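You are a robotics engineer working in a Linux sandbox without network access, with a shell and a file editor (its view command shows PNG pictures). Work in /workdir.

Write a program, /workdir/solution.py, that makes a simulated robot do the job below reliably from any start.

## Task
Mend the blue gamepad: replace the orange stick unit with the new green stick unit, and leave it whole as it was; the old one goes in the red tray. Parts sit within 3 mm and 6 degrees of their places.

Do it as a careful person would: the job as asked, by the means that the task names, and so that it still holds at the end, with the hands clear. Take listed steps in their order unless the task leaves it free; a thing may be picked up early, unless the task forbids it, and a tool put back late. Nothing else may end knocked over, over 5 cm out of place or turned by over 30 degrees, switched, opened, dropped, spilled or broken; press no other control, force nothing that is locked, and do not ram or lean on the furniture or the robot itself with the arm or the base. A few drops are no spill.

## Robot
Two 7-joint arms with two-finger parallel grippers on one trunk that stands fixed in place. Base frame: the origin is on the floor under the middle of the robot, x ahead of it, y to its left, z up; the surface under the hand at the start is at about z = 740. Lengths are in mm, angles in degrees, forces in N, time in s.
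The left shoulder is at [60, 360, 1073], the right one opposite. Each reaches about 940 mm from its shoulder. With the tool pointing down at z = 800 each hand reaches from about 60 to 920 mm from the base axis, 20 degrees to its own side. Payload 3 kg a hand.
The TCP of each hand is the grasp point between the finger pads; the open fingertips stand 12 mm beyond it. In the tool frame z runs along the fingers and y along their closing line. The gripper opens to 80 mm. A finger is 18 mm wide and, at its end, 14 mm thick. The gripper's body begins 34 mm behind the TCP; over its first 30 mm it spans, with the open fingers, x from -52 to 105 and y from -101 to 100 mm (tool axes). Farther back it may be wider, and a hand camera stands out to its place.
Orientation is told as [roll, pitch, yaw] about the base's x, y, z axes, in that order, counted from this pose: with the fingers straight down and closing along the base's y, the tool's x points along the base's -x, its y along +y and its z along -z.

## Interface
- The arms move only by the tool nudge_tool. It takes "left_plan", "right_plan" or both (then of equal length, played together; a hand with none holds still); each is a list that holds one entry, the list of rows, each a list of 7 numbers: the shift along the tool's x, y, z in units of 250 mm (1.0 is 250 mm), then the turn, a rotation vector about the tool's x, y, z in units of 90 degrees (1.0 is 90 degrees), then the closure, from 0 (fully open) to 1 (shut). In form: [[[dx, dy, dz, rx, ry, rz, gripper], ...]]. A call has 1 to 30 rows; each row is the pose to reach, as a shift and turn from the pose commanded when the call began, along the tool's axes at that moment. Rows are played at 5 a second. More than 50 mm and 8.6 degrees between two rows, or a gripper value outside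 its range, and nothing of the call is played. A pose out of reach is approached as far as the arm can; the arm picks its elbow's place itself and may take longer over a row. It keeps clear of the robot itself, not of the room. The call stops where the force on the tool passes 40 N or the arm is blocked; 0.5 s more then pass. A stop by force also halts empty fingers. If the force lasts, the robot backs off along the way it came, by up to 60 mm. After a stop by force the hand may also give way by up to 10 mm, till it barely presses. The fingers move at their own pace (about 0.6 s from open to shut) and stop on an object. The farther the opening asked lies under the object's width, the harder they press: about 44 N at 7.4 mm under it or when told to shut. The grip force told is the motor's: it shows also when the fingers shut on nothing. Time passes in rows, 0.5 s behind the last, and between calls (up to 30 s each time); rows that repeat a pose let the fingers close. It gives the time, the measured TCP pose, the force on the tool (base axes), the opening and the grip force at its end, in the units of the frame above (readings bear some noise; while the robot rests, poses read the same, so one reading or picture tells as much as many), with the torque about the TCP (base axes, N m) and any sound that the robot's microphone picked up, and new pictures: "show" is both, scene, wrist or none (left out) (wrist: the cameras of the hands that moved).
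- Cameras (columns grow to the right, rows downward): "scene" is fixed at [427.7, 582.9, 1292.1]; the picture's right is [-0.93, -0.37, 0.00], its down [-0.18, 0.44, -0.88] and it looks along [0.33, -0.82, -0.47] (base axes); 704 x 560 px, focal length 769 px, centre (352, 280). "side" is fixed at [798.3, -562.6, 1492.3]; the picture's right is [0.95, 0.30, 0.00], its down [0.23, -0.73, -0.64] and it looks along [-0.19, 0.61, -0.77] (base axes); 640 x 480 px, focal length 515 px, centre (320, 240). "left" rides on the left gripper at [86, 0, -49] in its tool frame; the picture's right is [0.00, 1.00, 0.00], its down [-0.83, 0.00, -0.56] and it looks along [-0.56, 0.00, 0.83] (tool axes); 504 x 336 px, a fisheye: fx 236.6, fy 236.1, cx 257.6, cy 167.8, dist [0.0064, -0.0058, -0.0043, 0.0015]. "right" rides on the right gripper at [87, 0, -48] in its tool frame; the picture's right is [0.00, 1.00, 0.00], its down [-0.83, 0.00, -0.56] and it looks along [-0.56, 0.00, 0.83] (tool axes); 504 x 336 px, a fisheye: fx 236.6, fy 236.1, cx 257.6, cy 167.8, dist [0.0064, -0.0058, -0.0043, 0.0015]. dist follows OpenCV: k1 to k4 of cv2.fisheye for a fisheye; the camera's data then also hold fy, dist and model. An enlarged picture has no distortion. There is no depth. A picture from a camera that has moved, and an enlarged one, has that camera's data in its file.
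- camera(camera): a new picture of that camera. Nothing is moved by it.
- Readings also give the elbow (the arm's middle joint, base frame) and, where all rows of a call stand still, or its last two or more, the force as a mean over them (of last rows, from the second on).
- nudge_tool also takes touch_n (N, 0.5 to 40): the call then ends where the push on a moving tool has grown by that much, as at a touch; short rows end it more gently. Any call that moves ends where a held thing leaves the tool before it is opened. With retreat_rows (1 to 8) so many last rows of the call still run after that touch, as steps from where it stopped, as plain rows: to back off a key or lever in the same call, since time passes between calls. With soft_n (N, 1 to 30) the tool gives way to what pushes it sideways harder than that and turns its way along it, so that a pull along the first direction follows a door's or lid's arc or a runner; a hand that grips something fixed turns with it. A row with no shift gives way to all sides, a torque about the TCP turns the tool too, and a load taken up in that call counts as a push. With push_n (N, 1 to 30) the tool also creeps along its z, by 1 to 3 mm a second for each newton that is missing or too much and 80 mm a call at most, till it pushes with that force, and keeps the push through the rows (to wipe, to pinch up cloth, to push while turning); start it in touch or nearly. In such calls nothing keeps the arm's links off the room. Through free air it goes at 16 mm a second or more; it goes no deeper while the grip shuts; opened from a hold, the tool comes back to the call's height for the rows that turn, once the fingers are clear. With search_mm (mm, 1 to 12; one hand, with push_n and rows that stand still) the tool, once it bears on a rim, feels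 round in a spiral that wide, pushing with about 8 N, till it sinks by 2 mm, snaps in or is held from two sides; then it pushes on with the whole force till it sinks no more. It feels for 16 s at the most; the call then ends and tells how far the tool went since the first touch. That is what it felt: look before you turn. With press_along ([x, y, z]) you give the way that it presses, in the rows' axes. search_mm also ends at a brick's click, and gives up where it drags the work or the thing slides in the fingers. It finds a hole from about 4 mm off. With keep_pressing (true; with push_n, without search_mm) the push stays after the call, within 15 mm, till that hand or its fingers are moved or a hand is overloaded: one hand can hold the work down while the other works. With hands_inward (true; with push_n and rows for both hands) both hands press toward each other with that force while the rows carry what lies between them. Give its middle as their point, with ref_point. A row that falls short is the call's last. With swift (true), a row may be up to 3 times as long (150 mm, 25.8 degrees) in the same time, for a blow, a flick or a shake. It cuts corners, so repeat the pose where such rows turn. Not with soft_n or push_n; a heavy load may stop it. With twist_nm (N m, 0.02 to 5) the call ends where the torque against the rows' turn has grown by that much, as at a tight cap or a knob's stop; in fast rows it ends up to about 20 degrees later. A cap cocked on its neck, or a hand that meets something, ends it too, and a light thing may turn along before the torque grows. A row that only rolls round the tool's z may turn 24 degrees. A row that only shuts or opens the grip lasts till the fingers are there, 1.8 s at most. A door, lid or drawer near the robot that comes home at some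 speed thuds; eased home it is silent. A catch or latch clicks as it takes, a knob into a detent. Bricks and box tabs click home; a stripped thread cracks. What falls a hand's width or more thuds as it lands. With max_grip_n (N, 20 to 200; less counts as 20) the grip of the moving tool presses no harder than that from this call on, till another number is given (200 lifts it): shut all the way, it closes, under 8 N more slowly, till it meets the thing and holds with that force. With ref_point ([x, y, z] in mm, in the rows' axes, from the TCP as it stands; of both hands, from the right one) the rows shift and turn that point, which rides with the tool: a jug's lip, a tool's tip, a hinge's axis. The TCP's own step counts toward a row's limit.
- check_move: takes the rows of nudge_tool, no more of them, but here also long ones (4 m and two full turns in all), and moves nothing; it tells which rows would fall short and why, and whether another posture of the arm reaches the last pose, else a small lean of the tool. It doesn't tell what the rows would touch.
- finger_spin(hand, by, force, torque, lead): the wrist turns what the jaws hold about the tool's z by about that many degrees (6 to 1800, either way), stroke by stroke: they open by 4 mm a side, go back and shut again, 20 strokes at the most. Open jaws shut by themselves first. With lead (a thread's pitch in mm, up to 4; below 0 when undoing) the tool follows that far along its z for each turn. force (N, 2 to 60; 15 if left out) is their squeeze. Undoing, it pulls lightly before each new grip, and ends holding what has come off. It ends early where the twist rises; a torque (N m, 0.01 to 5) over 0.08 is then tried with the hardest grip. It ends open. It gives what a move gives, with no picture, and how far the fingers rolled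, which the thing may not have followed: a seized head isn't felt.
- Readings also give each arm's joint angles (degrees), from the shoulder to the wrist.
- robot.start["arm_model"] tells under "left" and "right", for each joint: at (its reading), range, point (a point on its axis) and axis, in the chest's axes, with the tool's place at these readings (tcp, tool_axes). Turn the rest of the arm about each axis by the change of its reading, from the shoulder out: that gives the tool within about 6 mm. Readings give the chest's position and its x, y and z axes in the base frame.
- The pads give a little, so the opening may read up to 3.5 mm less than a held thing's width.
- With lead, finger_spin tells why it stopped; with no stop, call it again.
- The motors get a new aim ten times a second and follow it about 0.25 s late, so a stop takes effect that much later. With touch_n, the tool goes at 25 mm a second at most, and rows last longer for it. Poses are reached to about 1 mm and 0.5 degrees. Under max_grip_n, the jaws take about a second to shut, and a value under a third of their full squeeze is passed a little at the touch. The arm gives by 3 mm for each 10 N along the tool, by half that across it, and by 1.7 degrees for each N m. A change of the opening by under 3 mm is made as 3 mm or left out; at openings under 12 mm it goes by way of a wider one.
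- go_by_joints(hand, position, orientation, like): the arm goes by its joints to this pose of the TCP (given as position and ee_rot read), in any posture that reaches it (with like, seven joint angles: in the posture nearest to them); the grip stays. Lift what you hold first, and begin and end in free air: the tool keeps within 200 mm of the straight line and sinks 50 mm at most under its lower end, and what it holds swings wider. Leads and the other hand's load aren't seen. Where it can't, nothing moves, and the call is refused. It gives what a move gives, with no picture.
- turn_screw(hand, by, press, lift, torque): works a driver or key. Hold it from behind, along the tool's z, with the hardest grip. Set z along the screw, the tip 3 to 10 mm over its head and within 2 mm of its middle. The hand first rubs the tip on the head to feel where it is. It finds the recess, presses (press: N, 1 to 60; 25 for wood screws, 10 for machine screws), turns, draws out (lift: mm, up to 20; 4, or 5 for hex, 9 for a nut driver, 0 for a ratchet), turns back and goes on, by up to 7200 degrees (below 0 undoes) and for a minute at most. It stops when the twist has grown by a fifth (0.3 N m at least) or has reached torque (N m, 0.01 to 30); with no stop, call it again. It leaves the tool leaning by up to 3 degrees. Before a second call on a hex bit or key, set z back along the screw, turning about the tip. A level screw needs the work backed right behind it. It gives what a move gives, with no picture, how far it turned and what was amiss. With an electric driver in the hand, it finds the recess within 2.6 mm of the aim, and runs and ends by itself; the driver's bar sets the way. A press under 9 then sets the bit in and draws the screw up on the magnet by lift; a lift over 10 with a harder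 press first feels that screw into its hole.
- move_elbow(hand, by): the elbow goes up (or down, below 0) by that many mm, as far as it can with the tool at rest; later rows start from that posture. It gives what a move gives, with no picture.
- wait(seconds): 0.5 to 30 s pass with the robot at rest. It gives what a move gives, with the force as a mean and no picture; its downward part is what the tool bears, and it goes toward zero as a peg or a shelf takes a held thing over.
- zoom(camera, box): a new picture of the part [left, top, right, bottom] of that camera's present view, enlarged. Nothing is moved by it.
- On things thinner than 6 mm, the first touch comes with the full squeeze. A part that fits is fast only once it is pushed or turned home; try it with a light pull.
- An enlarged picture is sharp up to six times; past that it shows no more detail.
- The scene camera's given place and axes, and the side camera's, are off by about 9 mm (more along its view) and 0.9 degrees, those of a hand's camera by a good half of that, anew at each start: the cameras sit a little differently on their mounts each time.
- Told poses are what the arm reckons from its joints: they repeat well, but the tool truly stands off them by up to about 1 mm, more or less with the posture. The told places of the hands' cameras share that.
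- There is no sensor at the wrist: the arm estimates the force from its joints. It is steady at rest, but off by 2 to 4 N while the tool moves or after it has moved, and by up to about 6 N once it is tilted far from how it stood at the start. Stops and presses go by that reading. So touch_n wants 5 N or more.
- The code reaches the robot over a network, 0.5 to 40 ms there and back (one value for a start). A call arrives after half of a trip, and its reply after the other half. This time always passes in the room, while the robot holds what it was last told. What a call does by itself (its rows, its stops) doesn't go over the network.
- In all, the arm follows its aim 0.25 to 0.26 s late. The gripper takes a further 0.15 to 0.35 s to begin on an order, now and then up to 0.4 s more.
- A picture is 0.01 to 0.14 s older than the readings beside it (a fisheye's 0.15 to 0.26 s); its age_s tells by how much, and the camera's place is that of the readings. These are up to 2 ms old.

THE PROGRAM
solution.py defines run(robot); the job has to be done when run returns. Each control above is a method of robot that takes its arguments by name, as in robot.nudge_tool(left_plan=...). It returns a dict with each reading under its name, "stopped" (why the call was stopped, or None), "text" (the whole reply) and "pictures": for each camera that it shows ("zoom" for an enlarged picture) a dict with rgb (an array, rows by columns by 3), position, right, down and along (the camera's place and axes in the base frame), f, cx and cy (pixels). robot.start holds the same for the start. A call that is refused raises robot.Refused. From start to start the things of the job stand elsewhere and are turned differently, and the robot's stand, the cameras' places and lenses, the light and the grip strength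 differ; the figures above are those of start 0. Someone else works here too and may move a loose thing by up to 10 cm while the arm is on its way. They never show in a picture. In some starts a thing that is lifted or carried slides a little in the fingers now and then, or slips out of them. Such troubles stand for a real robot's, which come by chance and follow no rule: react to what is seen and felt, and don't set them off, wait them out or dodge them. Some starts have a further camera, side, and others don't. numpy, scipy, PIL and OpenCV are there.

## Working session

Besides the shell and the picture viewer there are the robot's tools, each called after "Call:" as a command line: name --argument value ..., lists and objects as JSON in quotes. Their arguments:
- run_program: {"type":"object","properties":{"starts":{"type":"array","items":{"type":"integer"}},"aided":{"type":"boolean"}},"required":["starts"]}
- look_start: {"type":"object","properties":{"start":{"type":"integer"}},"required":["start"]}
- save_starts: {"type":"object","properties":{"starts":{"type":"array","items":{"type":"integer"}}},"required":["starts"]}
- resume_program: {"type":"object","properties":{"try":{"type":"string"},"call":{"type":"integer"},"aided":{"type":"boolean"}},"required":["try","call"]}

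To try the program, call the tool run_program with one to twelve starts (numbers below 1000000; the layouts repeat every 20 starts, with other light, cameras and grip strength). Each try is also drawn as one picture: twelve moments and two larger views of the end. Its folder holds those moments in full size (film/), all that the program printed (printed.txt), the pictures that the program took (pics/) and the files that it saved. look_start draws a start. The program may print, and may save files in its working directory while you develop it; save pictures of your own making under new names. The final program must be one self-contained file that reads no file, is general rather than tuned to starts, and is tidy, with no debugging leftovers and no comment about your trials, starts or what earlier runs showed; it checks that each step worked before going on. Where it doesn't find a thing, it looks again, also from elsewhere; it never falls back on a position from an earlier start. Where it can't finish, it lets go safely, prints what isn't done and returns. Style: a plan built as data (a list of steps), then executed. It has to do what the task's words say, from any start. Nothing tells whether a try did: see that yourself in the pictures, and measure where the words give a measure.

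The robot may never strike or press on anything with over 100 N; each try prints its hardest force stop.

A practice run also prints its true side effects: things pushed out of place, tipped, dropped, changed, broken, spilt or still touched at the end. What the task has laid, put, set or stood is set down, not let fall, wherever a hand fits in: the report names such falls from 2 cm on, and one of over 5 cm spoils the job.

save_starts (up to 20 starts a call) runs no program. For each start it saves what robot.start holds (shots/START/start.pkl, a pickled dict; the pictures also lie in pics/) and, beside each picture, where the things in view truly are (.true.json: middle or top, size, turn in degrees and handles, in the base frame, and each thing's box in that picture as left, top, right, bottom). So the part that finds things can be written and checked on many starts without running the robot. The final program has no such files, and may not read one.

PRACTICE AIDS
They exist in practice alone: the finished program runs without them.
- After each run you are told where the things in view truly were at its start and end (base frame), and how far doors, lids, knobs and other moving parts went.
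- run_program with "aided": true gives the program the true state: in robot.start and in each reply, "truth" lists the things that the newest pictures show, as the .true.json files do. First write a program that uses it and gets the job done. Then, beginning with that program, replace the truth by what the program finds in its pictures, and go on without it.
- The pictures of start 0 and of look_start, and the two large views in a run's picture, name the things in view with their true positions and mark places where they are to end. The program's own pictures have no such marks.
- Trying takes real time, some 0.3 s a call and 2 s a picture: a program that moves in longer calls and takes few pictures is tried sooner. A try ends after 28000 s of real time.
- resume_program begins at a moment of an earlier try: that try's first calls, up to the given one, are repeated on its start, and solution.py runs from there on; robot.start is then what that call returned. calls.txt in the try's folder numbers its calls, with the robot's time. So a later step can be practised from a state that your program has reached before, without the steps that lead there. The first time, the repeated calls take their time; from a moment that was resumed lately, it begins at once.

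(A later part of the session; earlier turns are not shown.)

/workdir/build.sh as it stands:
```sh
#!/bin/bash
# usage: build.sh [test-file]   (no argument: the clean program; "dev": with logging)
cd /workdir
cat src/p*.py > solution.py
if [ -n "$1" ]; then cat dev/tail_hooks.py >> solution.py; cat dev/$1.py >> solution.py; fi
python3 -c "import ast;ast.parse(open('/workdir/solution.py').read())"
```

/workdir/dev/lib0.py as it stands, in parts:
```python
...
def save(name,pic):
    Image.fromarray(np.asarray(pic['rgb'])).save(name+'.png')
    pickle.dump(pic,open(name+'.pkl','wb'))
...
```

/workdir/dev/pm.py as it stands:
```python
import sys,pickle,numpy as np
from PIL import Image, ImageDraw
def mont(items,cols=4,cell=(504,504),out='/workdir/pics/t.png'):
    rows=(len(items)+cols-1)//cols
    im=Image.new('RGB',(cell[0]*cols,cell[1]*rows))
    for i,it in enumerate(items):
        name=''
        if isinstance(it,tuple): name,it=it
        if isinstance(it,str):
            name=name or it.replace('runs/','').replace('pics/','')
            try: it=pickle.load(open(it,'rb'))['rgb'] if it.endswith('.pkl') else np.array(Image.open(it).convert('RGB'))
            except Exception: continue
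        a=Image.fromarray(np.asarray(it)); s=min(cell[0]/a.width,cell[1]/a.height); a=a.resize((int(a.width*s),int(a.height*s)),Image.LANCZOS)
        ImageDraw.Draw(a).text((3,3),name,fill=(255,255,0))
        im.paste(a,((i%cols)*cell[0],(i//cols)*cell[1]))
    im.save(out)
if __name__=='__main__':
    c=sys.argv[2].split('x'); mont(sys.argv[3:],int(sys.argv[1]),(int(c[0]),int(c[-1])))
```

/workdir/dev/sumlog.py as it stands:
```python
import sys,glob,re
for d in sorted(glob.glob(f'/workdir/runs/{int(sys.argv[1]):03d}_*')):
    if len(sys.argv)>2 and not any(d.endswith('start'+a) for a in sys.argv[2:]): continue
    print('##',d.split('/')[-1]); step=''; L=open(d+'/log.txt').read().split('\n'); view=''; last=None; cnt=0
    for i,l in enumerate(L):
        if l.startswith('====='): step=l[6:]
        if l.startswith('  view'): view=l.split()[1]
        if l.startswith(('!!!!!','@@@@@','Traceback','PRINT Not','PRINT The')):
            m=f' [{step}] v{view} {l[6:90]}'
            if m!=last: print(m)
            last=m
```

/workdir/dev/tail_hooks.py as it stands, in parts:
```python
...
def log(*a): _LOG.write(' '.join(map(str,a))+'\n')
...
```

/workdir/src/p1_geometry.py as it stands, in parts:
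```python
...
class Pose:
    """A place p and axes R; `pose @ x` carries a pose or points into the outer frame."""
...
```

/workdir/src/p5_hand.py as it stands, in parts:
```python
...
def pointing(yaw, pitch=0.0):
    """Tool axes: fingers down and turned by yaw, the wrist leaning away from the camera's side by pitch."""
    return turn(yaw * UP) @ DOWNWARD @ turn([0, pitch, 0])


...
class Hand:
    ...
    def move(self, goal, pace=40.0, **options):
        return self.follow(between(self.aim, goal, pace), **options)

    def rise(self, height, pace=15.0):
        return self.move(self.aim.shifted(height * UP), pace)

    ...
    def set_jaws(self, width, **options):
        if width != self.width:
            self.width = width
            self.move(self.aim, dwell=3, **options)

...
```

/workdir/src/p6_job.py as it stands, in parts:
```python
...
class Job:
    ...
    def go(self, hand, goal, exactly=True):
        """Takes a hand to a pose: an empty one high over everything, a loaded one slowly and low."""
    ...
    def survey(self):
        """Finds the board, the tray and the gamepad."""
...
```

Call:
run_program --starts '[0,1,3,7]' --aided true

```text
start 0: the program ran to its end; ended at 200 s after 193 calls; force stops 0; side effects: none; picture: runs/027_start0/film.png
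truly, at the start (base frame, mm): green stick unit middle [787.0, 112.0, 763.0], turned 38.0 degrees; black thumb grip middle [676.0, -32.0, 787.0], turned -90.0 degrees; black thumb grip middle [676.0, -67.0, 787.0], turned -90.0 degrees; stick cover middle [679.0, -50.0, 771.0], turned -90.0 degrees; mend tray top [760.0, -245.0, 750.0], turned -90.0 degrees; red tray middle [760.0, -245.0, 757.0], turned -90.0 degrees; blue gamepad middle [672.0, -50.0, 760.0], turned -90.0 degrees; brown work board middle [700.0, -50.0, 762.0], turned -90.0 degrees; blue jack plug middle [788.0, -476.0, 746.0], turned -90.0 degrees; yellow jack plug middle [816.0, -494.0, 746.0], turned -90.0 degrees; blue gamepad leaflet middle [947.0, -74.0, 873.0], turned -90.0 degrees; blue patch lead middle [653.0, -578.0, 742.0]; yellow patch lead middle [678.0, -578.0, 742.0]; white patch lead middle [704.0, -578.0, 742.0]; white jack plug middle [844.0, -512.0, 746.0], turned -90.0 degrees; red patch lead middle [731.0, -578.0, 742.0]
truly, at the end (base frame, mm): green stick unit middle [595.0, -49.0, 761.0], turned 91.0 degrees; black thumb grip middle [676.0, -32.0, 787.0], turned -90.0 degrees; black thumb grip middle [611.0, -197.0, 754.0], turned 84.0 degrees; stick cover middle [679.0, -50.0, 771.0], turned -90.0 degrees; mend tray top [760.0, -245.0, 750.0], turned -90.0 degrees; yellow cloth middle [649.0, 501.0, 763.0], its own corners [[648.0, 508.0, 741.0], [619.0, 407.0, 741.0], [632.0, 477.0, 800.0], [670.0, 619.0, 741.0]], 22% lying open; blue patch lead middle [653.0, -578.0, 742.0]; yellow patch lead middle [678.0, -578.0, 742.0]; white patch lead middle [704.0, -578.0, 742.0]; red patch lead middle [731.0, -578.0, 742.0]; blue jack plug middle [788.0, -476.0, 746.0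], turned -90.0 degrees; green patch lead middle [758.0, -578.0, 742.0]; red tray middle [760.0, -245.0, 757.0], turned -90.0 degrees; yellow jack plug middle [816.0, -494.0, 746.0], turned -90.0 degrees
Not done: bring right thumb grip board; bring left thumb grip board; bring cover board; tell_units_apart; bring old unit tray; bring new unit home; check sound unit home; bring cover home; bring left thumb grip home; bring right thumb grip home; check left thumb grip home; check old unit tray; clear_hands

start 1: the program ran to its end; ended at 639 s after 536 calls; force stops 0; side effects: none; picture: runs/027_start1/film.png
truly, at the start (base frame, mm): green stick unit middle [772.0, 44.0, 761.0], turned -173.0 degrees; black thumb grip middle [626.0, -132.0, 787.0], turned -90.0 degrees; black thumb grip middle [626.0, -167.0, 787.0], turned -90.0 degrees; stick cover middle [629.0, -150.0, 771.0], turned -90.0 degrees; mend tray top [710.0, -345.0, 750.0], turned -90.0 degrees; red tray middle [710.0, -345.0, 757.0], turned -90.0 degrees; blue gamepad middle [622.0, -150.0, 760.0], turned -90.0 degrees; brown work board middle [650.0, -150.0, 762.0], turned -90.0 degrees; yellow cloth middle [599.0, 401.0, 763.0], its own corners [[598.0, 408.0, 741.0], [569.0, 307.0, 741.0], [582.0, 377.0, 800.0], [620.0, 519.0, 741.0]], 22% lying open; blue jack plug middle [738.0, -576.0, 746.0], turned -90.0 degrees; blue patch lead middle [603.0, -678.0, 742.0]; yellow patch lead middle [628.0, -678.0, 742.0]; yellow jack plug middle [766.0, -594.0, 746.0], turned -90.0 degrees; white patch lead middle [654.0, -678.0, 742.0]
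truly, at the end (base frame, mm): green stick unit middle [625.0, -133.0, 772.0], turned -90.0 degrees; black thumb grip middle [625.0, -133.0, 787.0], turned 99.0 degrees; black thumb grip middle [625.0, -168.0, 787.0], turned -90.0 degrees; stick cover middle [628.0, -151.0, 771.0], turned -90.0 degrees; orange stick unit middle [709.0, -339.0, 765.0], turned -90.0 degrees; mend tray top [710.0, -345.0, 750.0], turned -90.0 degrees; yellow cloth middle [599.0, 401.0, 763.0], its own corners [[598.0, 408.0, 741.0], [569.0, 307.0, 741.0], [582.0, 377.0, 800.0], [620.0, 519.0, 741.0]], 22% lying open; red tray middle [710.0, -345.0, 757.0], turned -90.0 degrees; blue patch lead middle [603.0, -678.0, 742.0]; yellow patch lead middle [628.0, -678.0, 742.0]; blue jack plug middle [738.0, -576.0, 746.0], turned -90.0 degrees; white patch lead middle [654.0, -678.0, 742.0]; blue gamepad middle [621.0, -151.0, 760.0], turned -90.0 degrees; red patch lead middle [681.0, -678.0, 742.0]; yellow jack plug middle [766.0, -594.0, 746.0], turned -90.0 degrees; brown work board middle [650.0, -150.0, 762.0], turned -90.0 degrees
The gamepad is mended.

start 3: the program ran to its end; ended at 199 s after 198 calls; force stops 0; side effects: none; picture: runs/027_start3/film.png
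truly, at the start (base frame, mm): green stick unit middle [804.0, 178.0, 763.0], turned 61.0 degrees; black thumb grip middle [676.0, 18.0, 787.0], turned -90.0 degrees; black thumb grip middle [676.0, -17.0, 787.0], turned -90.0 degrees; stick cover middle [679.0, 0.0, 771.0], turned -90.0 degrees; mend tray top [760.0, -195.0, 750.0], turned -90.0 degrees; blue gamepad middle [672.0, 0.0, 760.0], turned -90.0 degrees; brown work board middle [700.0, 0.0, 762.0], turned -90.0 degrees; red tray middle [760.0, -195.0, 757.0], turned -90.0 degrees; blue patch lead middle [654.0, -528.0, 742.0]; blue jack plug middle [788.0, -426.0, 746.0], turned -90.0 degrees
truly, at the end (base frame, mm): green stick unit middle [595.0, 1.0, 761.0], turned 90.0 degrees; green stick unit middle [676.0, -17.0, 772.0], turned -90.0 degrees; black thumb grip middle [676.0, 18.0, 787.0], turned -90.0 degrees; black thumb grip middle [632.0, -159.0, 754.0], turned -90.0 degrees; stick cover middle [679.0, 0.0, 771.0], turned -90.0 degrees; mend tray top [760.0, -195.0, 750.0], turned -90.0 degrees; yellow cloth middle [649.0, 552.0, 763.0], its own corners [[647.0, 558.0, 741.0], [619.0, 457.0, 741.0], [631.0, 527.0, 800.0], [670.0, 670.0, 741.0]], 22% lying open; blue patch lead middle [654.0, -528.0, 742.0]; yellow patch lead middle [679.0, -528.0, 742.0]; white patch lead middle [704.0, -528.0, 742.0]; red patch lead middle [731.0, -528.0, 742.0]; green patch lead middle [758.0, -528.0, 742.0]; blue jack plug middle [788.0, -426.0, 746.0], turned -90.0 degrees; yellow jack plug middle [816.0, -444.0, 746.0], turned -90.0 degrees; red tray middle [760.0, -195.0, 757.0], turned -90.0 degrees; white jack plug middle [844.0, -462.0, 746.0], turned -90.0 degrees
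Not done: bring right thumb grip board; bring left thumb grip board; bring cover board; tell_units_apart; bring old unit tray; bring new unit home; check sound unit home; bring cover home; bring left thumb grip home; bring right thumb grip home; check left thumb grip home; check old unit tray; clear_hands

start 7: the program ran to its end; ended at 525 s after 416 calls; force stops 0; side effects: none; picture: runs/027_start7/film.png
truly, at the start (base frame, mm): green stick unit middle [755.0, 105.0, 763.0], turned 45.0 degrees; black thumb grip middle [626.0, -82.0, 787.0], turned -90.0 degrees; black thumb grip middle [626.0, -117.0, 787.0], turned -90.0 degrees; stick cover middle [629.0, -100.0, 771.0], turned -90.0 degrees; mend tray top [710.0, -295.0, 750.0], turned -90.0 degrees; blue gamepad middle [622.0, -100.0, 760.0], turned -90.0 degrees; brown work board middle [650.0, -100.0, 762.0], turned -90.0 degrees; red tray middle [710.0, -295.0, 757.0], turned -90.0 degrees; yellow cloth middle [599.0, 452.0, 763.0], its own corners [[597.0, 458.0, 741.0], [569.0, 357.0, 741.0], [582.0, 427.0, 800.0], [620.0, 570.0, 741.0]], 22% lying open
truly, at the end (base frame, mm): green stick unit middle [626.0, -82.0, 772.0], turned 90.0 degrees; black thumb grip middle [626.0, -82.0, 787.0], turned -90.0 degrees; black thumb grip middle [626.0, -118.0, 787.0], turned -89.0 degrees; stick cover middle [629.0, -100.0, 771.0], turned -90.0 degrees; orange stick unit middle [699.0, -267.0, 765.0], turned -91.0 degrees; mend tray top [710.0, -295.0, 750.0], turned -90.0 degrees; yellow cloth middle [599.0, 452.0, 763.0], its own corners [[597.0, 458.0, 741.0], [569.0, 357.0, 741.0], [582.0, 427.0, 800.0], [620.0, 570.0, 741.0]], 22% lying open; blue patch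 lead middle [604.0, -628.0, 742.0]; yellow patch lead middle [629.0, -628.0, 742.0]; red tray middle [710.0, -295.0, 757.0], turned -90.0 degrees; white patch lead middle [654.0, -628.0, 742.0]; blue jack plug middle [738.0, -526.0, 746.0], turned -90.0 degrees; red patch lead middle [681.0, -628.0, 742.0]; green patch lead middle [708.0, -628.0, 742.0]; yellow jack plug middle [766.0, -544.0, 746.0], turned -90.0 degrees; white jack plug middle [795.0, -562.0, 746.0], turned -90.0 degrees
The gamepad is mended.
```

```bash
cd /workdir; python3 dev/sumlog.py 27; sed -n '/@@@@@ drop right/,$p' runs/027_start0/log.txt | grep -v "^PRINT" | cut -c1-170 | head -40
```

```text
## 027_start0
 [right thumb grip board] v16 the right hand did not get where it was sent
 [right thumb grip board] v19 the right thumb grip is no longer where it was
 [right thumb grip board] v23 drop right thumb grip at [ 625. -237.  800.] open 18.5
 [right thumb grip board] v23 the right hand did not get where it was sent
 [right thumb grip board] v26 the fingers met something on the way to the right thumb grip
 [right thumb grip board] v29 the fingers met something on the way to the right thumb grip
 [right thumb grip board] v32 the fingers met something on the way to the right thumb grip
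 [right thumb grip board] v32 Not done: bring right thumb grip board; bring left thumb grip board; bring cover boa
## 027_start1
 [new unit board] v12 drop new unit at [772.  46. 790.] open 0.0
 [new unit board] v12 the new unit did not come up with the hand
 [right thumb grip board] v20 drop right thumb grip at [ 614. -207.  820.] open 18.1
 [right thumb grip board] v20 the right hand did not get where it was sent
 [cover board] v32 drop cover at [ 629. -150.  798.] open 0.0
 [cover board] v32 the cover did not come up with the hand
 [new unit home] v46 drop new unit at [ 598. -141.  811.] open 0.0
 [new unit home] v46 the right hand did not get where it was sent
 [cover home] v55 drop cover at [ 560. -290.  783.] open 0.0
 [cover home] v55 the cover did not come up with the hand
 [left thumb grip home] v66 drop left thumb grip at [ 625. -134.  812.] open 18.5
 [left thumb grip home] v66 the right hand did not get where it was sent
 [left thumb grip home] v72 the left thumb grip is no longer where it was
 [old unit tray] v97 The gamepad is mended.
## 027_start3
 [new unit board] v15 drop new unit at [806. 178. 784.] open 4.3
 [new unit board] v15 the new unit did not come up with the hand
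 [right thumb grip board] v19 drop right thumb grip at [ 621. -196.  780.] open 17.9
 [right thumb grip board] v19 the right hand did not get where it was sent
 [right thumb grip board] v22 the fingers met something on the way to the right thumb grip
 [right thumb grip board] v25 the right thumb grip is no longer where it was
 [right thumb grip board] v28 the right thumb grip is no longer where it was
 [right thumb grip board] v31 the right thumb grip is no longer where it was
 [right thumb grip board] v34 the right thumb grip is no longer where it was
 [right thumb grip board] v34 Not done: bring right thumb grip board; bring left thumb grip board; bring cover boa
## 027_start7
 [new unit board] v11 the new unit is no longer where it was
 [new unit board] v15 drop new unit at [673.  69. 789.] open 0.0
 [new unit board] v15 the right hand did not get where it was sent
 [right thumb grip board] v22 drop right thumb grip at [ 626. -118.  805.] open 18.9
 [right thumb grip board] v22 the right thumb grip did not come up with the hand
 [old unit tray] v36 drop old unit at [ 707. -292.  802.] open 0.0
 [old unit tray] v36 the right hand did not get where it was sent
 [new unit home] v43 drop new unit at [636. -86. 826.] open 0.0
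 [new unit home] v43 the right hand did not get where it was sent
 [left thumb grip home] v63 drop left thumb grip at [ 634. -228.  773.] open 18.6
 [left thumb grip home] v63 the left thumb grip did not come up with the hand
 [old unit tray] v75 The gamepad is mended.
@@@@@ drop right thumb grip at [ 625. -237.  800.] open 18.5
!!!!! the right hand did not get where it was sent
#146 t134 r 6 [ 624.7 -237.4  839.9] y48p2 err [-0.3  0.  -0.4] 0.0 F [ 0 -1 -1] o 18.5 g 0.1  
===== right thumb grip board
#147 t136 r 10 [ 584.7 -237.4  926.4] y0p0 err [-0.6 -0.9 -0. ] 0.4 F [0 0 1] o 18.5 g 0.2  
  view 24 right lookouts<search
  view 25 right recognise:right_thumb_grip<search
     fit 0.92/95 [ 609.7 -197.7  756.3] y0.1 t1.3  black[611,-197,754]y84t180 0.1s
     fit 0.97/91 [ 606.  -199.   755.6] y-164.7 t58.5  black[611,-197,754]y84t180 0.6s
     fit 0.97/90 [ 606.1 -199.   755.5] y-167.9 t58.6  black[611,-197,754]y84t180 0.6s
     fit 0.98/95 [ 610.2 -197.6  747.8] y-10.0 t179.8  black[611,-197,754]y84t180 0.1s
#153 t144 r 14 [ 610.2 -197.5  788.3] y85p-15 err [-0.2  0.3 -0. ] 0.2 F [-2 -1  1] o 18.5 g 0.1  
#154 t145 r 1 [ 610.1 -197.4  788.3] y85p-15 err [-0.   0.2  0.1] 0.2 F [-1 -1  1] o 35.5 g 0.1  
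  view 26 right see_part:right_thumb_grip<line_up
     fit 1.00/94 [ 610.9 -198.9  747.2] y175.2 t178.0  black[611,-197,754]y84t180 0.1s
#158 t150 r 12 [ 610.9 -199.   782.9] y80p52 err [0.1 0.1 0.9] 0.1 F [-3 -2  1] o 35.5 g 0.1  
#159 t150 r 4 [ 610.9 -199.   761.9] y80p52 err [ 0.2 -0.1 19.8] 0.4 F [-3 -1  3] o 35.5 g 0.0 touch_n=8 ['stopped in row 2 (right hand): touch']
!!!!! the fingers met something on the way to the right thumb grip
#162 t154 r 6 [ 611.1 -199.1  821.7] y80p52 err [-0.4  0.  -0.1] 0.3 F [-3  0  2] o 35.5 g 0.0  
===== right thumb grip board
#163 t158 r 15 [ 570.9 -198.9  926.4] y0p0 err [-0.5  0.1  0.4] 0.1 F [-1 -2 -1] o 35.5 g 0.1  
  view 27 right lookouts<search
  view 28 right recognise:right_thumb_grip<search
     fit 0.88/93 [ 610.  -197.4  755.3] y-1.6 t0.9  black[611,-197,754]y84t180 0.1s
     fit 0.98/89 [ 605.3 -197.3  755.8] y176.2 t61.2  black[611,-197,754]y84t180 0.8s
     fit 0.98/89 [ 605.3 -197.3  755.8] y176.3 t61.2  black[611,-197,754]y84t180 0.8s
     fit 0.99/92 [ 610.1 -197.4  747.8] y-96.8 t179.8  black[611,-197,754]y84t180 0.1s
#169 t166 r 14 [ 610.1 -197.4  788.3] y85p-15 err [ 0.1 -0.  -0.9] 0.1 F [ 0 -1  0] o 35.5 g 0.1  
  view 29 right see_part:right_thumb_grip<line_up
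     fit 1.00/95 [ 610.8 -199.1  747.2] y173.3 t178.0  black[611,-197,754]y84t180 0.2s
#173 t170 r 12 [ 610.8 -199.2  782.9] y80p52 err [0.1 0.2 0.7] 0.2 F [-5 -2  2] o 35.5 g 0.1  
#174 t171 r 4 [ 610.8 -199.2  761.9] y80p52 err [ 0.3 -0.2 19.5] 0.3 F [-4  0  2] o 35.5 g 0.1 touch_n=8 ['stopped in row 2 (right hand): touch']
!!!!! the fingers met something on the way to the right thumb grip
#177 t175 r 6 [ 611.1 -199.4  821.4] y80p52 err [-0.2  0.2  0.4] 0.1 F [-4 -1  1] o 35.5 g 0.0  
===== right thumb grip board
#178 t179 r 15 [ 570.8 -199.1  926.4] y0p0 err [ 0.5  0.2 -0. ] 0.2 F [-1  0  0] o 35.5 g 0.1  
  view 30 right lookouts<search
  view 31 right recognise:right_thumb_grip<search
     fit 0.85/94 [ 610.4 -197.4  755.3] y-5.1 t0.6  black[611,-197,754]y84t180 0.1s
     fit 0.95/88 [ 605.6 -197.4  756. ] y-166.9 t60.6  black[611,-197,754]y84t180 0.7s
```

```bash
cd /workdir; cat > dev/lean.py <<'E'

def _run(robot):
    job=Job(robot); job.survey(); h=job.right
    h.set_jaws(36)
    for uv,yaw,pitch in (((-60,-160),-90,52),((-60,-160),0,52),((-60,-160),-45,52),((-60,-260),80,52),((-60,-160),90,-32),((-60,-160),0,-32),((-60,-160),45,35),((-68,-149),80,52)):
        log('===== try',uv,yaw,pitch)
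        p=job.gamepad@[*uv,15]
        try:
            job.go(h,Pose(p+[0,0,30],pointing(yaw,10)))
            job.go(h,Pose(p+[0,0,21],pointing(yaw,pitch)))
            for i in range(3):
                if h.move(Pose(p,pointing(yaw,pitch)),pace=6,touch_n=8): break
            log('     joints',h.reply['right_joint angles'])
            if uv[0]==-68: h.robot.camera(camera='scene'); h.robot.camera(camera='side')
            h.rise(40)
        except Trouble: h.rise(40)
E
./build.sh lean
```

```text
(no output)
```

Call:
run_program --starts '[0]' --aided true

```text
start 0: the program ran to its end; ended at 105 s after 58 calls; force stops 0; side effects: none; picture: runs/028_start0/film.png
truly, at the start (base frame, mm): green stick unit middle [787.0, 112.0, 763.0], turned 38.0 degrees; black thumb grip middle [676.0, -32.0, 787.0], turned -90.0 degrees; black thumb grip middle [676.0, -67.0, 787.0], turned -90.0 degrees; stick cover middle [679.0, -50.0, 771.0], turned -90.0 degrees; mend tray top [760.0, -245.0, 750.0], turned -90.0 degrees; red tray middle [760.0, -245.0, 757.0], turned -90.0 degrees; blue gamepad middle [672.0, -50.0, 760.0], turned -90.0 degrees; brown work board middle [700.0, -50.0, 762.0], turned -90.0 degrees; blue jack plug middle [788.0, -476.0, 746.0], turned -90.0 degrees; yellow jack plug middle [816.0, -494.0, 746.0], turned -90.0 degrees; blue gamepad leaflet middle [947.0, -74.0, 873.0], turned -90.0 degrees; blue patch lead middle [653.0, -578.0, 742.0]; yellow patch lead middle [678.0, -578.0, 742.0]; white patch lead middle [704.0, -578.0, 742.0]; white jack plug middle [844.0, -512.0, 746.0], turned -90.0 degrees; red patch lead middle [731.0, -578.0, 742.0]
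truly, at the end (base frame, mm): green stick unit middle [787.0, 112.0, 763.0], turned 38.0 degrees; green stick unit middle [676.0, -67.0, 772.0], turned -90.0 degrees; black thumb grip middle [676.0, -32.0, 787.0], turned -90.0 degrees; black thumb grip middle [676.0, -67.0, 787.0], turned -90.0 degrees; stick cover middle [679.0, -50.0, 771.0], turned -90.0 degrees; orange stick unit middle [676.0, -32.0, 772.0], turned -90.0 degrees; mend tray top [760.0, -245.0, 750.0], turned -90.0 degrees; red tray middle [760.0, -245.0, 757.0], turned -90.0 degrees; blue gamepad middle [672.0, -50.0, 760.0], turned -90.0 degrees; brown work board middle [700.0, -50.0, 762.0], turned -90.0 degrees; yellow cloth middle [649.0, 501.0, 763.0], its own corners [[648.0, 508.0, 741.0], [619.0, 407.0, 741.0], [632.0, 477.0, 800.0], [670.0, 619.0, 741.0]], 22% lying open; blue jack plug middle [788.0, -476.0, 746.0], turned -90.0 degrees; blue gamepad leaflet middle [947.0, -74.0, 873.0], turned -90.0 degrees; yellow jack plug middle [816.0, -494.0, 746.0], turned -90.0 degrees; blue patch lead middle [653.0, -578.0, 742.0]; yellow patch lead middle [678.0, -578.0, 742.0]
```

```bash
cd /workdir; sed -n '/===== try/,$p' runs/028_start0/log.txt | grep "=====\|touch_n\|!!!\|joints" | cut -c1-170; ls runs/028_start0/pics | tail -5
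```

```text
===== try (-60, -160) -90 52
#24 t40 r 4 [ 619.1 -210.1  761.7] y-90p52 err [ 0.2 -0.5  0.1] 0.2 F [ 2 -3  1] o 36.0 g 0.0 touch_n=8 
     joints [-15.9, 43.4, 21.0, 113.9, 61.3, 44.2, 37.1]
===== try (-60, -160) 0 52
#28 t50 r 4 [ 619.1 -210.1  761.7] y0p52 err [-0.1  0.2  1.2] 0.1 F [ 1 -2  0] o 36.0 g 0.0 touch_n=8 ['stopped in row 5 (right hand): touch']
#29 t51 r 1 [ 619.1 -210.1  761.7] y0p52 err [0.1 0.2 0.8] 0.4 F [ 0 -2  2] o 36.0 g 0.0 touch_n=8 
     joints [5.6, 67.8, 9.9, 59.0, 1.7, 104.5, 13.0]
===== try (-60, -160) -45 52
#33 t59 r 4 [ 619.1 -210.1  761.7] y-45p52 err [-0.4 -0.2 -0.1] 0.3 F [ 3 -2  0] o 36.0 g 0.0 touch_n=8 
     joints [-5.9, 54.3, 11.7, 87.5, 28.0, 78.1, 33.6]
===== try (-60, -260) 80 52
#37 t69 r 4 [ 619.1 -310.1  761.7] y80p52 err [-0.2 -0.1 -0.6] 0.1 F [-4 -1  2] o 35.9 g 0.1 touch_n=8 
     joints [14.1, 47.1, 4.2, 100.4, -50.3, 73.1, -28.6]
===== try (-60, -160) 90 -32
#41 t77 r 4 [ 619.1 -210.1  761.7] y90p-32 err [0.2 0.7 0.1] 0.3 F [ 0 -2  0] o 36.0 g 0.2 touch_n=8 
     joints [-37.7, 51.8, 44.9, 121.0, -5.5, 20.3, -90.1]
===== try (-60, -160) 0 -32
#45 t86 r 4 [ 619.1 -210.1  761.7] y0p-32 err [ 0.2 -0.1  0.2] 0.3 F [-2 -1  2] o 36.0 g 0.1 touch_n=8 
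     joints [41.9, 43.3, -27.0, 132.4, -12.2, -22.4, 39.2]
===== try (-60, -160) 45 35
#49 t94 r 4 [ 619.1 -210.1  761.7] y45p35 err [-0.   0.4  0.1] 0.1 F [-2 -1  1] o 36.0 g 0.0 touch_n=8 
     joints [9.1, 50.9, 12.8, 88.1, -24.5, 76.5, -11.7]
===== try (-68, -149) 80 52
#53 t101 r 4 [ 611.1 -199.1  761.7] y80p52 err [ 0.7 -0.  19.7] 0.4 F [-4 -2  4] o 36.0 g 0.1 touch_n=8 ['stopped in row 2 (right hand): touch']
#54 t102 r 4 [ 611.1 -199.1  761.7] y80p52 err [ 0.7 -0.  19.8] 0.4 F [-3 -2  3] o 36.0 g 0.1 touch_n=8 ['stopped in row 2 (right hand): touch']
#55 t103 r 4 [ 611.1 -199.1  761.7] y80p52 err [ 0.4 -0.1 19.4] 0.5 F [-4 -2  5] o 36.0 g 0.0 touch_n=8 ['stopped in row 2 (right hand): touch']
     joints [19.1, 49.9, 11.0, 91.5, -46.2, 83.3, -26.4]
025_zoom.png
072_scene.json
072_scene.png
073_side.json
073_side.png
```

```bash
cd /workdir; python3 - <<'E'
from PIL import Image
a=Image.open('runs/028_start0/pics/072_scene.png').crop((150,60,550,400)).resize((800,680))
b=Image.open('runs/028_start0/pics/073_side.png').crop((120,100,440,372)).resize((800,680))
c=Image.new('RGB',(1600,680)); c.paste(a,(0,0)); c.paste(b,(800,0)); c.resize((1280,544)).save('pics/t.png')
E
```

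```text
(no output)
```

View /workdir/pics/t.png

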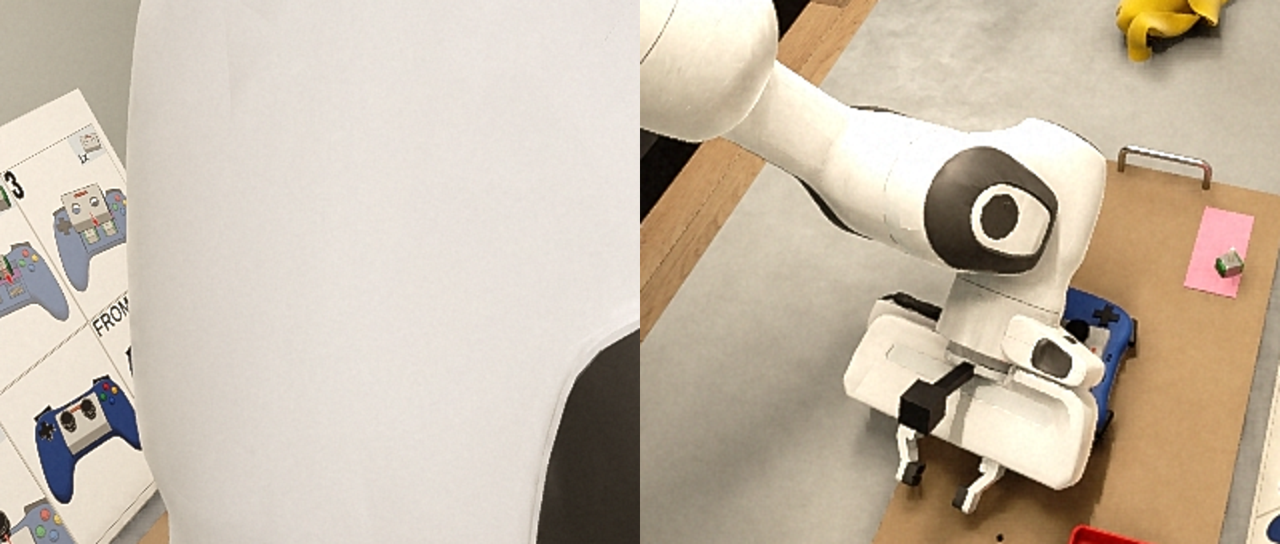

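```bash
cd /workdir; grep -A1 "see_part\|recognise" runs/027_start3/log.txt | sed -n '/view 21/,/view 26/p' | cut -c1-150; python3 dev/jb.py 4 320 027_start0= r25 26 r18 19 027_start3= r21 22 r24 25 027_start1= r68 r70 r71 72;  grep -A4 "view 68\|view 7[012]" runs/027_start1/log.txt | grep "view\|fit" | cut -c1-150; grep -B3 -A12 "did not get" runs/027_start0/log.txt | head -30 | cut -c1-200
```

```text
  view 21 right recognise:right_thumb_grip<search
     fit 0.97/89 [ 632.2 -159.2  763.2] y-0.1 t0.6  black[632,-159,754]y-90t0 0.1s
--
  view 22 right see_part:right_thumb_grip<line_up
     fit 0.97/87 [ 632.3 -159.6  762.9] y-0.1 t0.0  black[632,-159,754]y-90t0 0.1s
--
  view 24 right recognise:right_thumb_grip<search
     fit 0.96/92 [ 632.  -159.2  763.3] y0.6 t0.7  black[632,-159,754]y-90t0 0.1s
--
  view 25 right see_part:right_thumb_grip<line_up
     fit 0.50/82 [ 627.7 -161.5  758.9] y-152.0 t49.2  black[632,-159,754]y-90t0 0.1s
--
  view 27 right recognise:right_thumb_grip<search
     fit 0.98/90 [ 631.9 -159.1  762.9] y0.4 t0.6  black[632,-159,754]y-90t0 0.1s
--
  view 28 right see_part:right_thumb_grip<line_up
     fit 0.45/82 [ 627.8 -156.5  758.9] y164.1 t50.1  black[632,-159,754]y-90t0 0.2s
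--
  view 30 right recognise:right_thumb_grip<search
     fit 0.98/90 [ 632.  -159.1  763.3] y-0.4 t0.5  black[632,-159,754]y-90t0 0.1s
--
  view 31 right see_part:right_thumb_grip<line_up
     fit 0.48/82 [ 627.4 -161.8  759. ] y-152.2 t49.4  black[632,-159,754]y-90t0 0.1s
--
  view 33 right recognise:right_thumb_grip<search
     fit 0.97/91 [ 632.1 -159.2  763.2] y0.3 t0.3  black[632,-159,754]y-90t0 0.1s
--
  view 34 right see_part:right_thumb_grip<line_up
     fit 0.49/82 [ 627.4 -161.6  758.9] y-151.5 t49.6  black[632,-159,754]y-90t0 0.1s
  view 68 right lookouts<search
  view 69 right recognise:left_thumb_grip<search
     fit 0.00/0 [ 640.2 -172.2  763.4] y0.0 t0.0  green[625,-168,772]y-90t0 0.2s
     fit 0.35/92 [ 622.2 -164.5  792.5] y-33.3 t69.9  green[625,-168,772]y-90t0 0.8s
     fit 0.36/90 [ 611.3 -176.1  790.4] y136.8 t94.3  green[625,-168,772]y-90t0 0.9s
  view 70 right recognise:left_thumb_grip<search
     fit 0.53/87 [631.1 -99.1 792.6] y-1.5 t7.2   0.2s
     fit 0.69/88 [ 632.5 -103.4  784.9] y-107.0 t65.4   0.9s
     fit 0.48/92 [636.9 -98.  785.7] y11.3 t93.2   0.9s
     fit 0.42/91 [638.4 -97.8 773.1] y65.0 t171.2   0.2s
  view 71 right recognise:left_thumb_grip<search
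     fit 1.00/85 [ 556.  -129.9  755.8] y0.7 t7.8  black[558,-130,754]y-117t180 0.2s
     fit 0.99/96 [ 554.6 -131.3  754.9] y-136.3 t40.1  black[558,-130,754]y-117t180 0.9s
     fit 0.56/91 [ 551.4 -135.1  753.8] y-134.6 t78.5  black[558,-130,754]y-117t180 0.9s
     fit 1.00/88 [ 557.1 -129.8  746.5] y82.4 t179.1  black[558,-130,754]y-117t180 0.1s
  view 72 right see_part:left_thumb_grip<line_up
     fit 0.60/82 [ 552.9 -133.2  757.3] y-135.6 t39.1  black[558,-130,754]y-117t180 0.1s
  view 16 right see_load:right_thumb_grip<take
     fit 0.76/59 [676.3 -68.4 831.7] y-0.1 t0.3 held [ 0.7 -0.1 -0.5][-0. -0. 90.] black[676,-68,823]y-90t1 0.1s
#106 t86 r 12 [ 614.3 -264.7  774.5] y90p0 err [ 9.  27.8  7.6] 0.2 F [-3  0  0] o 17.8 g 0.1  ['stopped in row 10 (right hand): the held thing left the tool; the commanded pose is now the measured on
!!!!! the right hand did not get where it was sent
PRINT bring: the right hand did not get where it was sent
#109 t90 r 6 [ 623.3 -236.9  822.1] y90p0 err [-0.2  0.1 -0.2] 0.1 F [-1  0  3] o 17.8 g 0.2  
===== right thumb grip board
#110 t93 r 14 [ 583.5 -237.2  926.4] y0p0 err [-0.3 -0.3  0.2] 0.2 F [-3 -1  1] o 17.8 g 0.0  
  view 17 right lookouts<search
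  view 18 right recognise:right_thumb_grip<search
     fit 1.00/89 [ 634.6 -197.4  763.8] y-1.7 t0.3  black[635,-197,754]y-83t0 0.1s
     fit 0.99/96 [ 631.2 -196.7  762.6] y178.6 t53.5  black[635,-197,754]y-83t0 0.9s
     fit 0.99/95 [ 638.6 -196.3  756.4] y18.8 t121.3  black[635,-197,754]y-83t0 0.9s
     fit 0.96/98 [ 635.9 -197.1  755. ] y22.9 t169.9  black[635,-197,754]y-83t0 0.2s
#116 t100 r 6 [ 633.9 -197.4  794.5] y-15p-15 err [-0.4 -0.4 -0.4] 0.2 F [-1  0  1] o 17.8 g 0.1  
#117 t101 r 1 [ 633.8 -197.5  794.4] y-15p-15 err [-0.3 -0.4 -0.3] 0.2 F [-1  0  1] o 35.8 g 0.1  
  view 19 right see_part:right_thumb_grip<line_up
--
  view 23 right see_load:right_thumb_grip<take
     fit 0.88/57 [ 636.3 -197.9  765.3] y-41.8 t168.5 held [-11.1  -0.    6.9][ 22. 115.  14.] black[635,-197,766]y-83t0 0.1s
@@@@@ drop right thumb grip at [ 625. -237.  800.] open 18.5
!!!!! the right hand did not get where it was sent
PRINT bring: the right hand did not get where it was sent
#146 t134 r 6 [ 624.7 -237.4  839.9] y48p2 err [-0.3  0.  -0.4] 0.0 F [ 0 -1 -1] o 18.5 g 0.1  
===== right thumb grip board
#147 t136 r 10 [ 584.7 -237.4  926.4] y0p0 err [-0.6 -0.9 -0. ] 0.4 F [0 0 1] o 18.5 g 0.2  
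  view 24 right lookouts<search
  view 25 right recognise:right_thumb_grip<search
     fit 0.92/95 [ 609.7 -197.7  756.3] y0.1 t1.3  black[611,-197,754]y84t180 0.1s
     fit 0.97/91 [ 606.  -199.   755.6] y-164.7 t58.5  black[611,-197,754]y84t180 0.6s
```

View /workdir/pics/t.png

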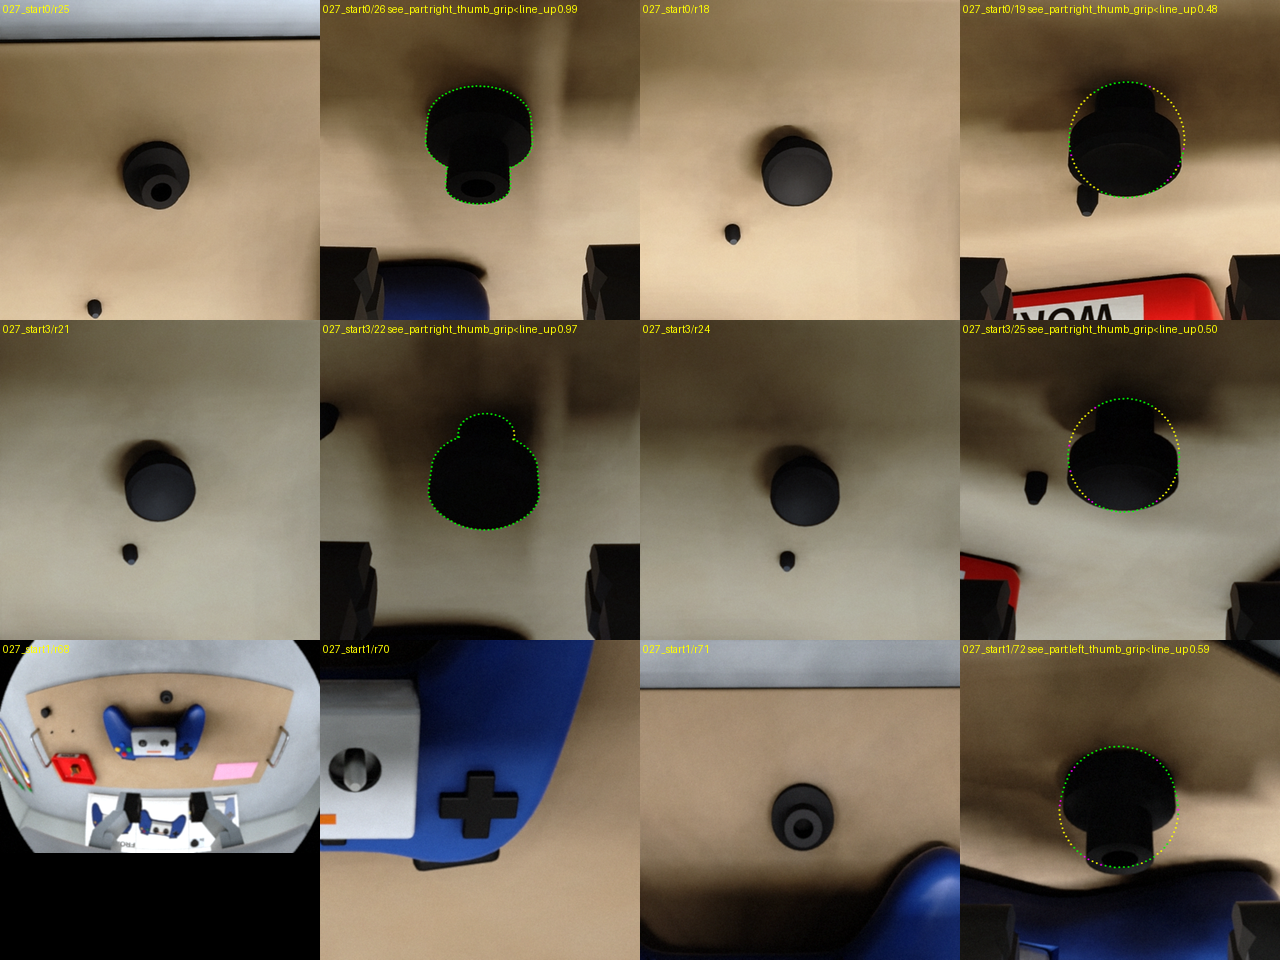

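```bash
cd /workdir; sed -n '/view 72 /,/===== right thumb grip home/p' runs/027_start1/log.txt | grep -v "^PRINT\|lookouts" | cut -c1-150 | sed 's/err.*F/F/' | awk '!/^#/ || /touch_n|max_grip|push/' | head -60
```

```text
  view 72 right see_part:left_thumb_grip<line_up
     fit 0.60/82 [ 552.9 -133.2  757.3] y-135.6 t39.1  black[558,-130,754]y-117t180 0.1s
!!!!! the left thumb grip is no longer where it was
===== left thumb grip home
  view 74 right recognise:left_thumb_grip<search
     fit 0.87/93 [ 556.1 -129.8  756.3] y-1.9 t3.2  black[558,-130,754]y-117t180 0.1s
     fit 0.99/88 [ 551.7 -129.8  755.5] y-165.0 t65.5  black[558,-130,754]y-117t180 0.6s
     fit 0.98/89 [ 551.7 -129.8  755.5] y-177.0 t65.6  black[558,-130,754]y-117t180 0.5s
     fit 1.00/91 [ 557.  -129.7  747.4] y-49.2 t179.8  black[558,-130,754]y-117t180 0.1s
  view 75 right see_part:left_thumb_grip<line_up
     fit 0.93/95 [ 558.2 -132.3  747.7] y-174.2 t178.7  black[558,-130,754]y-117t180 0.1s
#414 t502 r 4 [ 558.2 -132.4  762.9] y65p-32 F [ 0 -1  3] o 35.5 g 0.1 touch_n=8 
#415 t504 r 1 [ 558.2 -132.4  762.8] y65p-32 F [ 1 -1  2] o 17.4 g 4.5 max_grip_n=45 
  view 76 right see_load:left_thumb_grip<take
     fit 0.42/81 [ 557.7 -132.6  759. ] y-34.1 t179.8 held [ 8.4  0.1 12.6][  86. -125.  -25.] black[559,-131,766]y-117t180 0.1s
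  view 77 right see_load:left_thumb_grip<put
     fit 0.58/81 [567.3  -9.7 773.2] y158.6 t96.7 held [ 7.9  0.3 12.8][  86. -126.  -24.] black[568,-3,772]y-108t96 0.1s
#425 t514 r 3 [567.2   5.  760.9] y90p52 F [0 1 0] o 17.4 g 4.5 touch_n=7 
  view 79 right recognise:left_thumb_grip<search
     fit 0.63/86 [563.9   2.8 763.7] y-3.4 t16.9  black[566,3,755]y109t65 0.2s
     fit 0.92/90 [565.6  -4.2 758.6] y-90.4 t65.6  black[566,3,755]y109t65 0.9s
     fit 0.70/93 [565.7   4.  762.2] y27.9 t100.2  black[566,3,755]y109t65 0.9s
     fit 0.65/89 [563.8   2.7 751.7] y-107.7 t165.5  black[566,3,755]y109t65 0.2s
  view 80 right see_part:left_thumb_grip<line_up
     fit 0.88/82 [566.1  -5.9 759.4] y-90.1 t65.3  black[566,3,755]y109t65 0.2s
#441 t536 r 5 [566.2  -2.7 762.4] y90p-20 F [-1  0  3] o 35.5 g 0.1 touch_n=8 
#442 t538 r 1 [566.1  -2.5 762.5] y90p-20 F [-2  0  4] o 17.4 g 5.4 max_grip_n=45 ['stopped in row 3 (right hand): the held t
  view 81 right see_load:left_thumb_grip<take
     fit 0.59/44 [566.1  -6.2 771.1] y-89.6 t67.3 held [4.7 0.1 2.2][-72.  -0. 165.] black[566,2,767]y109t65 0.1s
  view 82 right see_load:left_thumb_grip<put
     fit 0.64/44 [567.2  -2.  776.3] y-89.9 t1.8 held [4.8 0.1 2.2][-72.  -0. 165.] black[568,-3,766]y98t1 0.1s
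#452 t547 r 3 [567.3   3.1 761.2] y90p47 F [-1  1  2] o 17.4 g 5.5 touch_n=7 ['stopped in row 4 (right hand): touch']
  view 83 right see_part:left_thumb_grip<release
     fit 1.00/84 [567.8  -1.7 764.7] y-89.9 t0.0  black[568,-2,754]y98t0 0.1s
  view 84 right see_part:left_thumb_grip<line_up
     fit 1.00/86 [567.7  -3.6 764.6] y-89.9 t0.0  black[568,-2,754]y98t0 0.1s
#463 t558 r 4 [567.7  -3.6 764.6] y90p0 F [0 0 2] o 36.6 g 0.2 touch_n=8 
#464 t559 r 1 [567.7  -3.4 764.7] y90p-0 F [0 0 2] o 18.9 g 2.7 max_grip_n=45 
  view 85 right see_load:left_thumb_grip<take
     fit 0.79/57 [567.3  -3.3 776. ] y-90.0 t3.0 held [-0.2  0.2  0.5][  -5.    0. -180.] black[568,-2,766]y98t1 0.1s
  view 86 right see_gamepad<put
     fit 0.94/640 [ 628.2 -151.2  747.2] y0.1 t0.0
  view 87 right see_load:left_thumb_grip<put
     fit 0.79/57 [ 625.  -133.2  811.7] y-90.0 t0.2 held [-0.5  0.3  0.6][  -6.    0. -180.] black[626,-132,802]y98t3 0.1s
#479 t572 r 4 [ 625.4 -134.1  794.6] y90p-4 F [-1 -1  5] o 20.4 g 9.9 touch_n=7 
  view 88 right see_part:left_thumb_grip<release
     fit 0.82/68 [ 625.5 -132.4  795.5] y-90.0 t0.0  green[625,-133,772]y-90t0 black[626,-133,787]y99t2 0.1s
#486 t581 r 5 [ 625.1 -133.5  805. ] y90p0 F [0 0 2] o 0.0 g 29.4 touch_n=6 ['stopped in row 6 (right hand): touch']
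#487 t584 r 1 [ 625.2 -133.2  807.2] y90p0 F [-2 -1  9] o 0.0 g 29.2 push_n=8 
  view 89 right see_part:left_thumb_grip<seat
     fit 0.90/68 [ 625.4 -132.5  795.5] y0.1 t0.0  green[625,-133,772]y-90t0 black[625,-133,787]y99t0 0.1s
===== right thumb grip home
```

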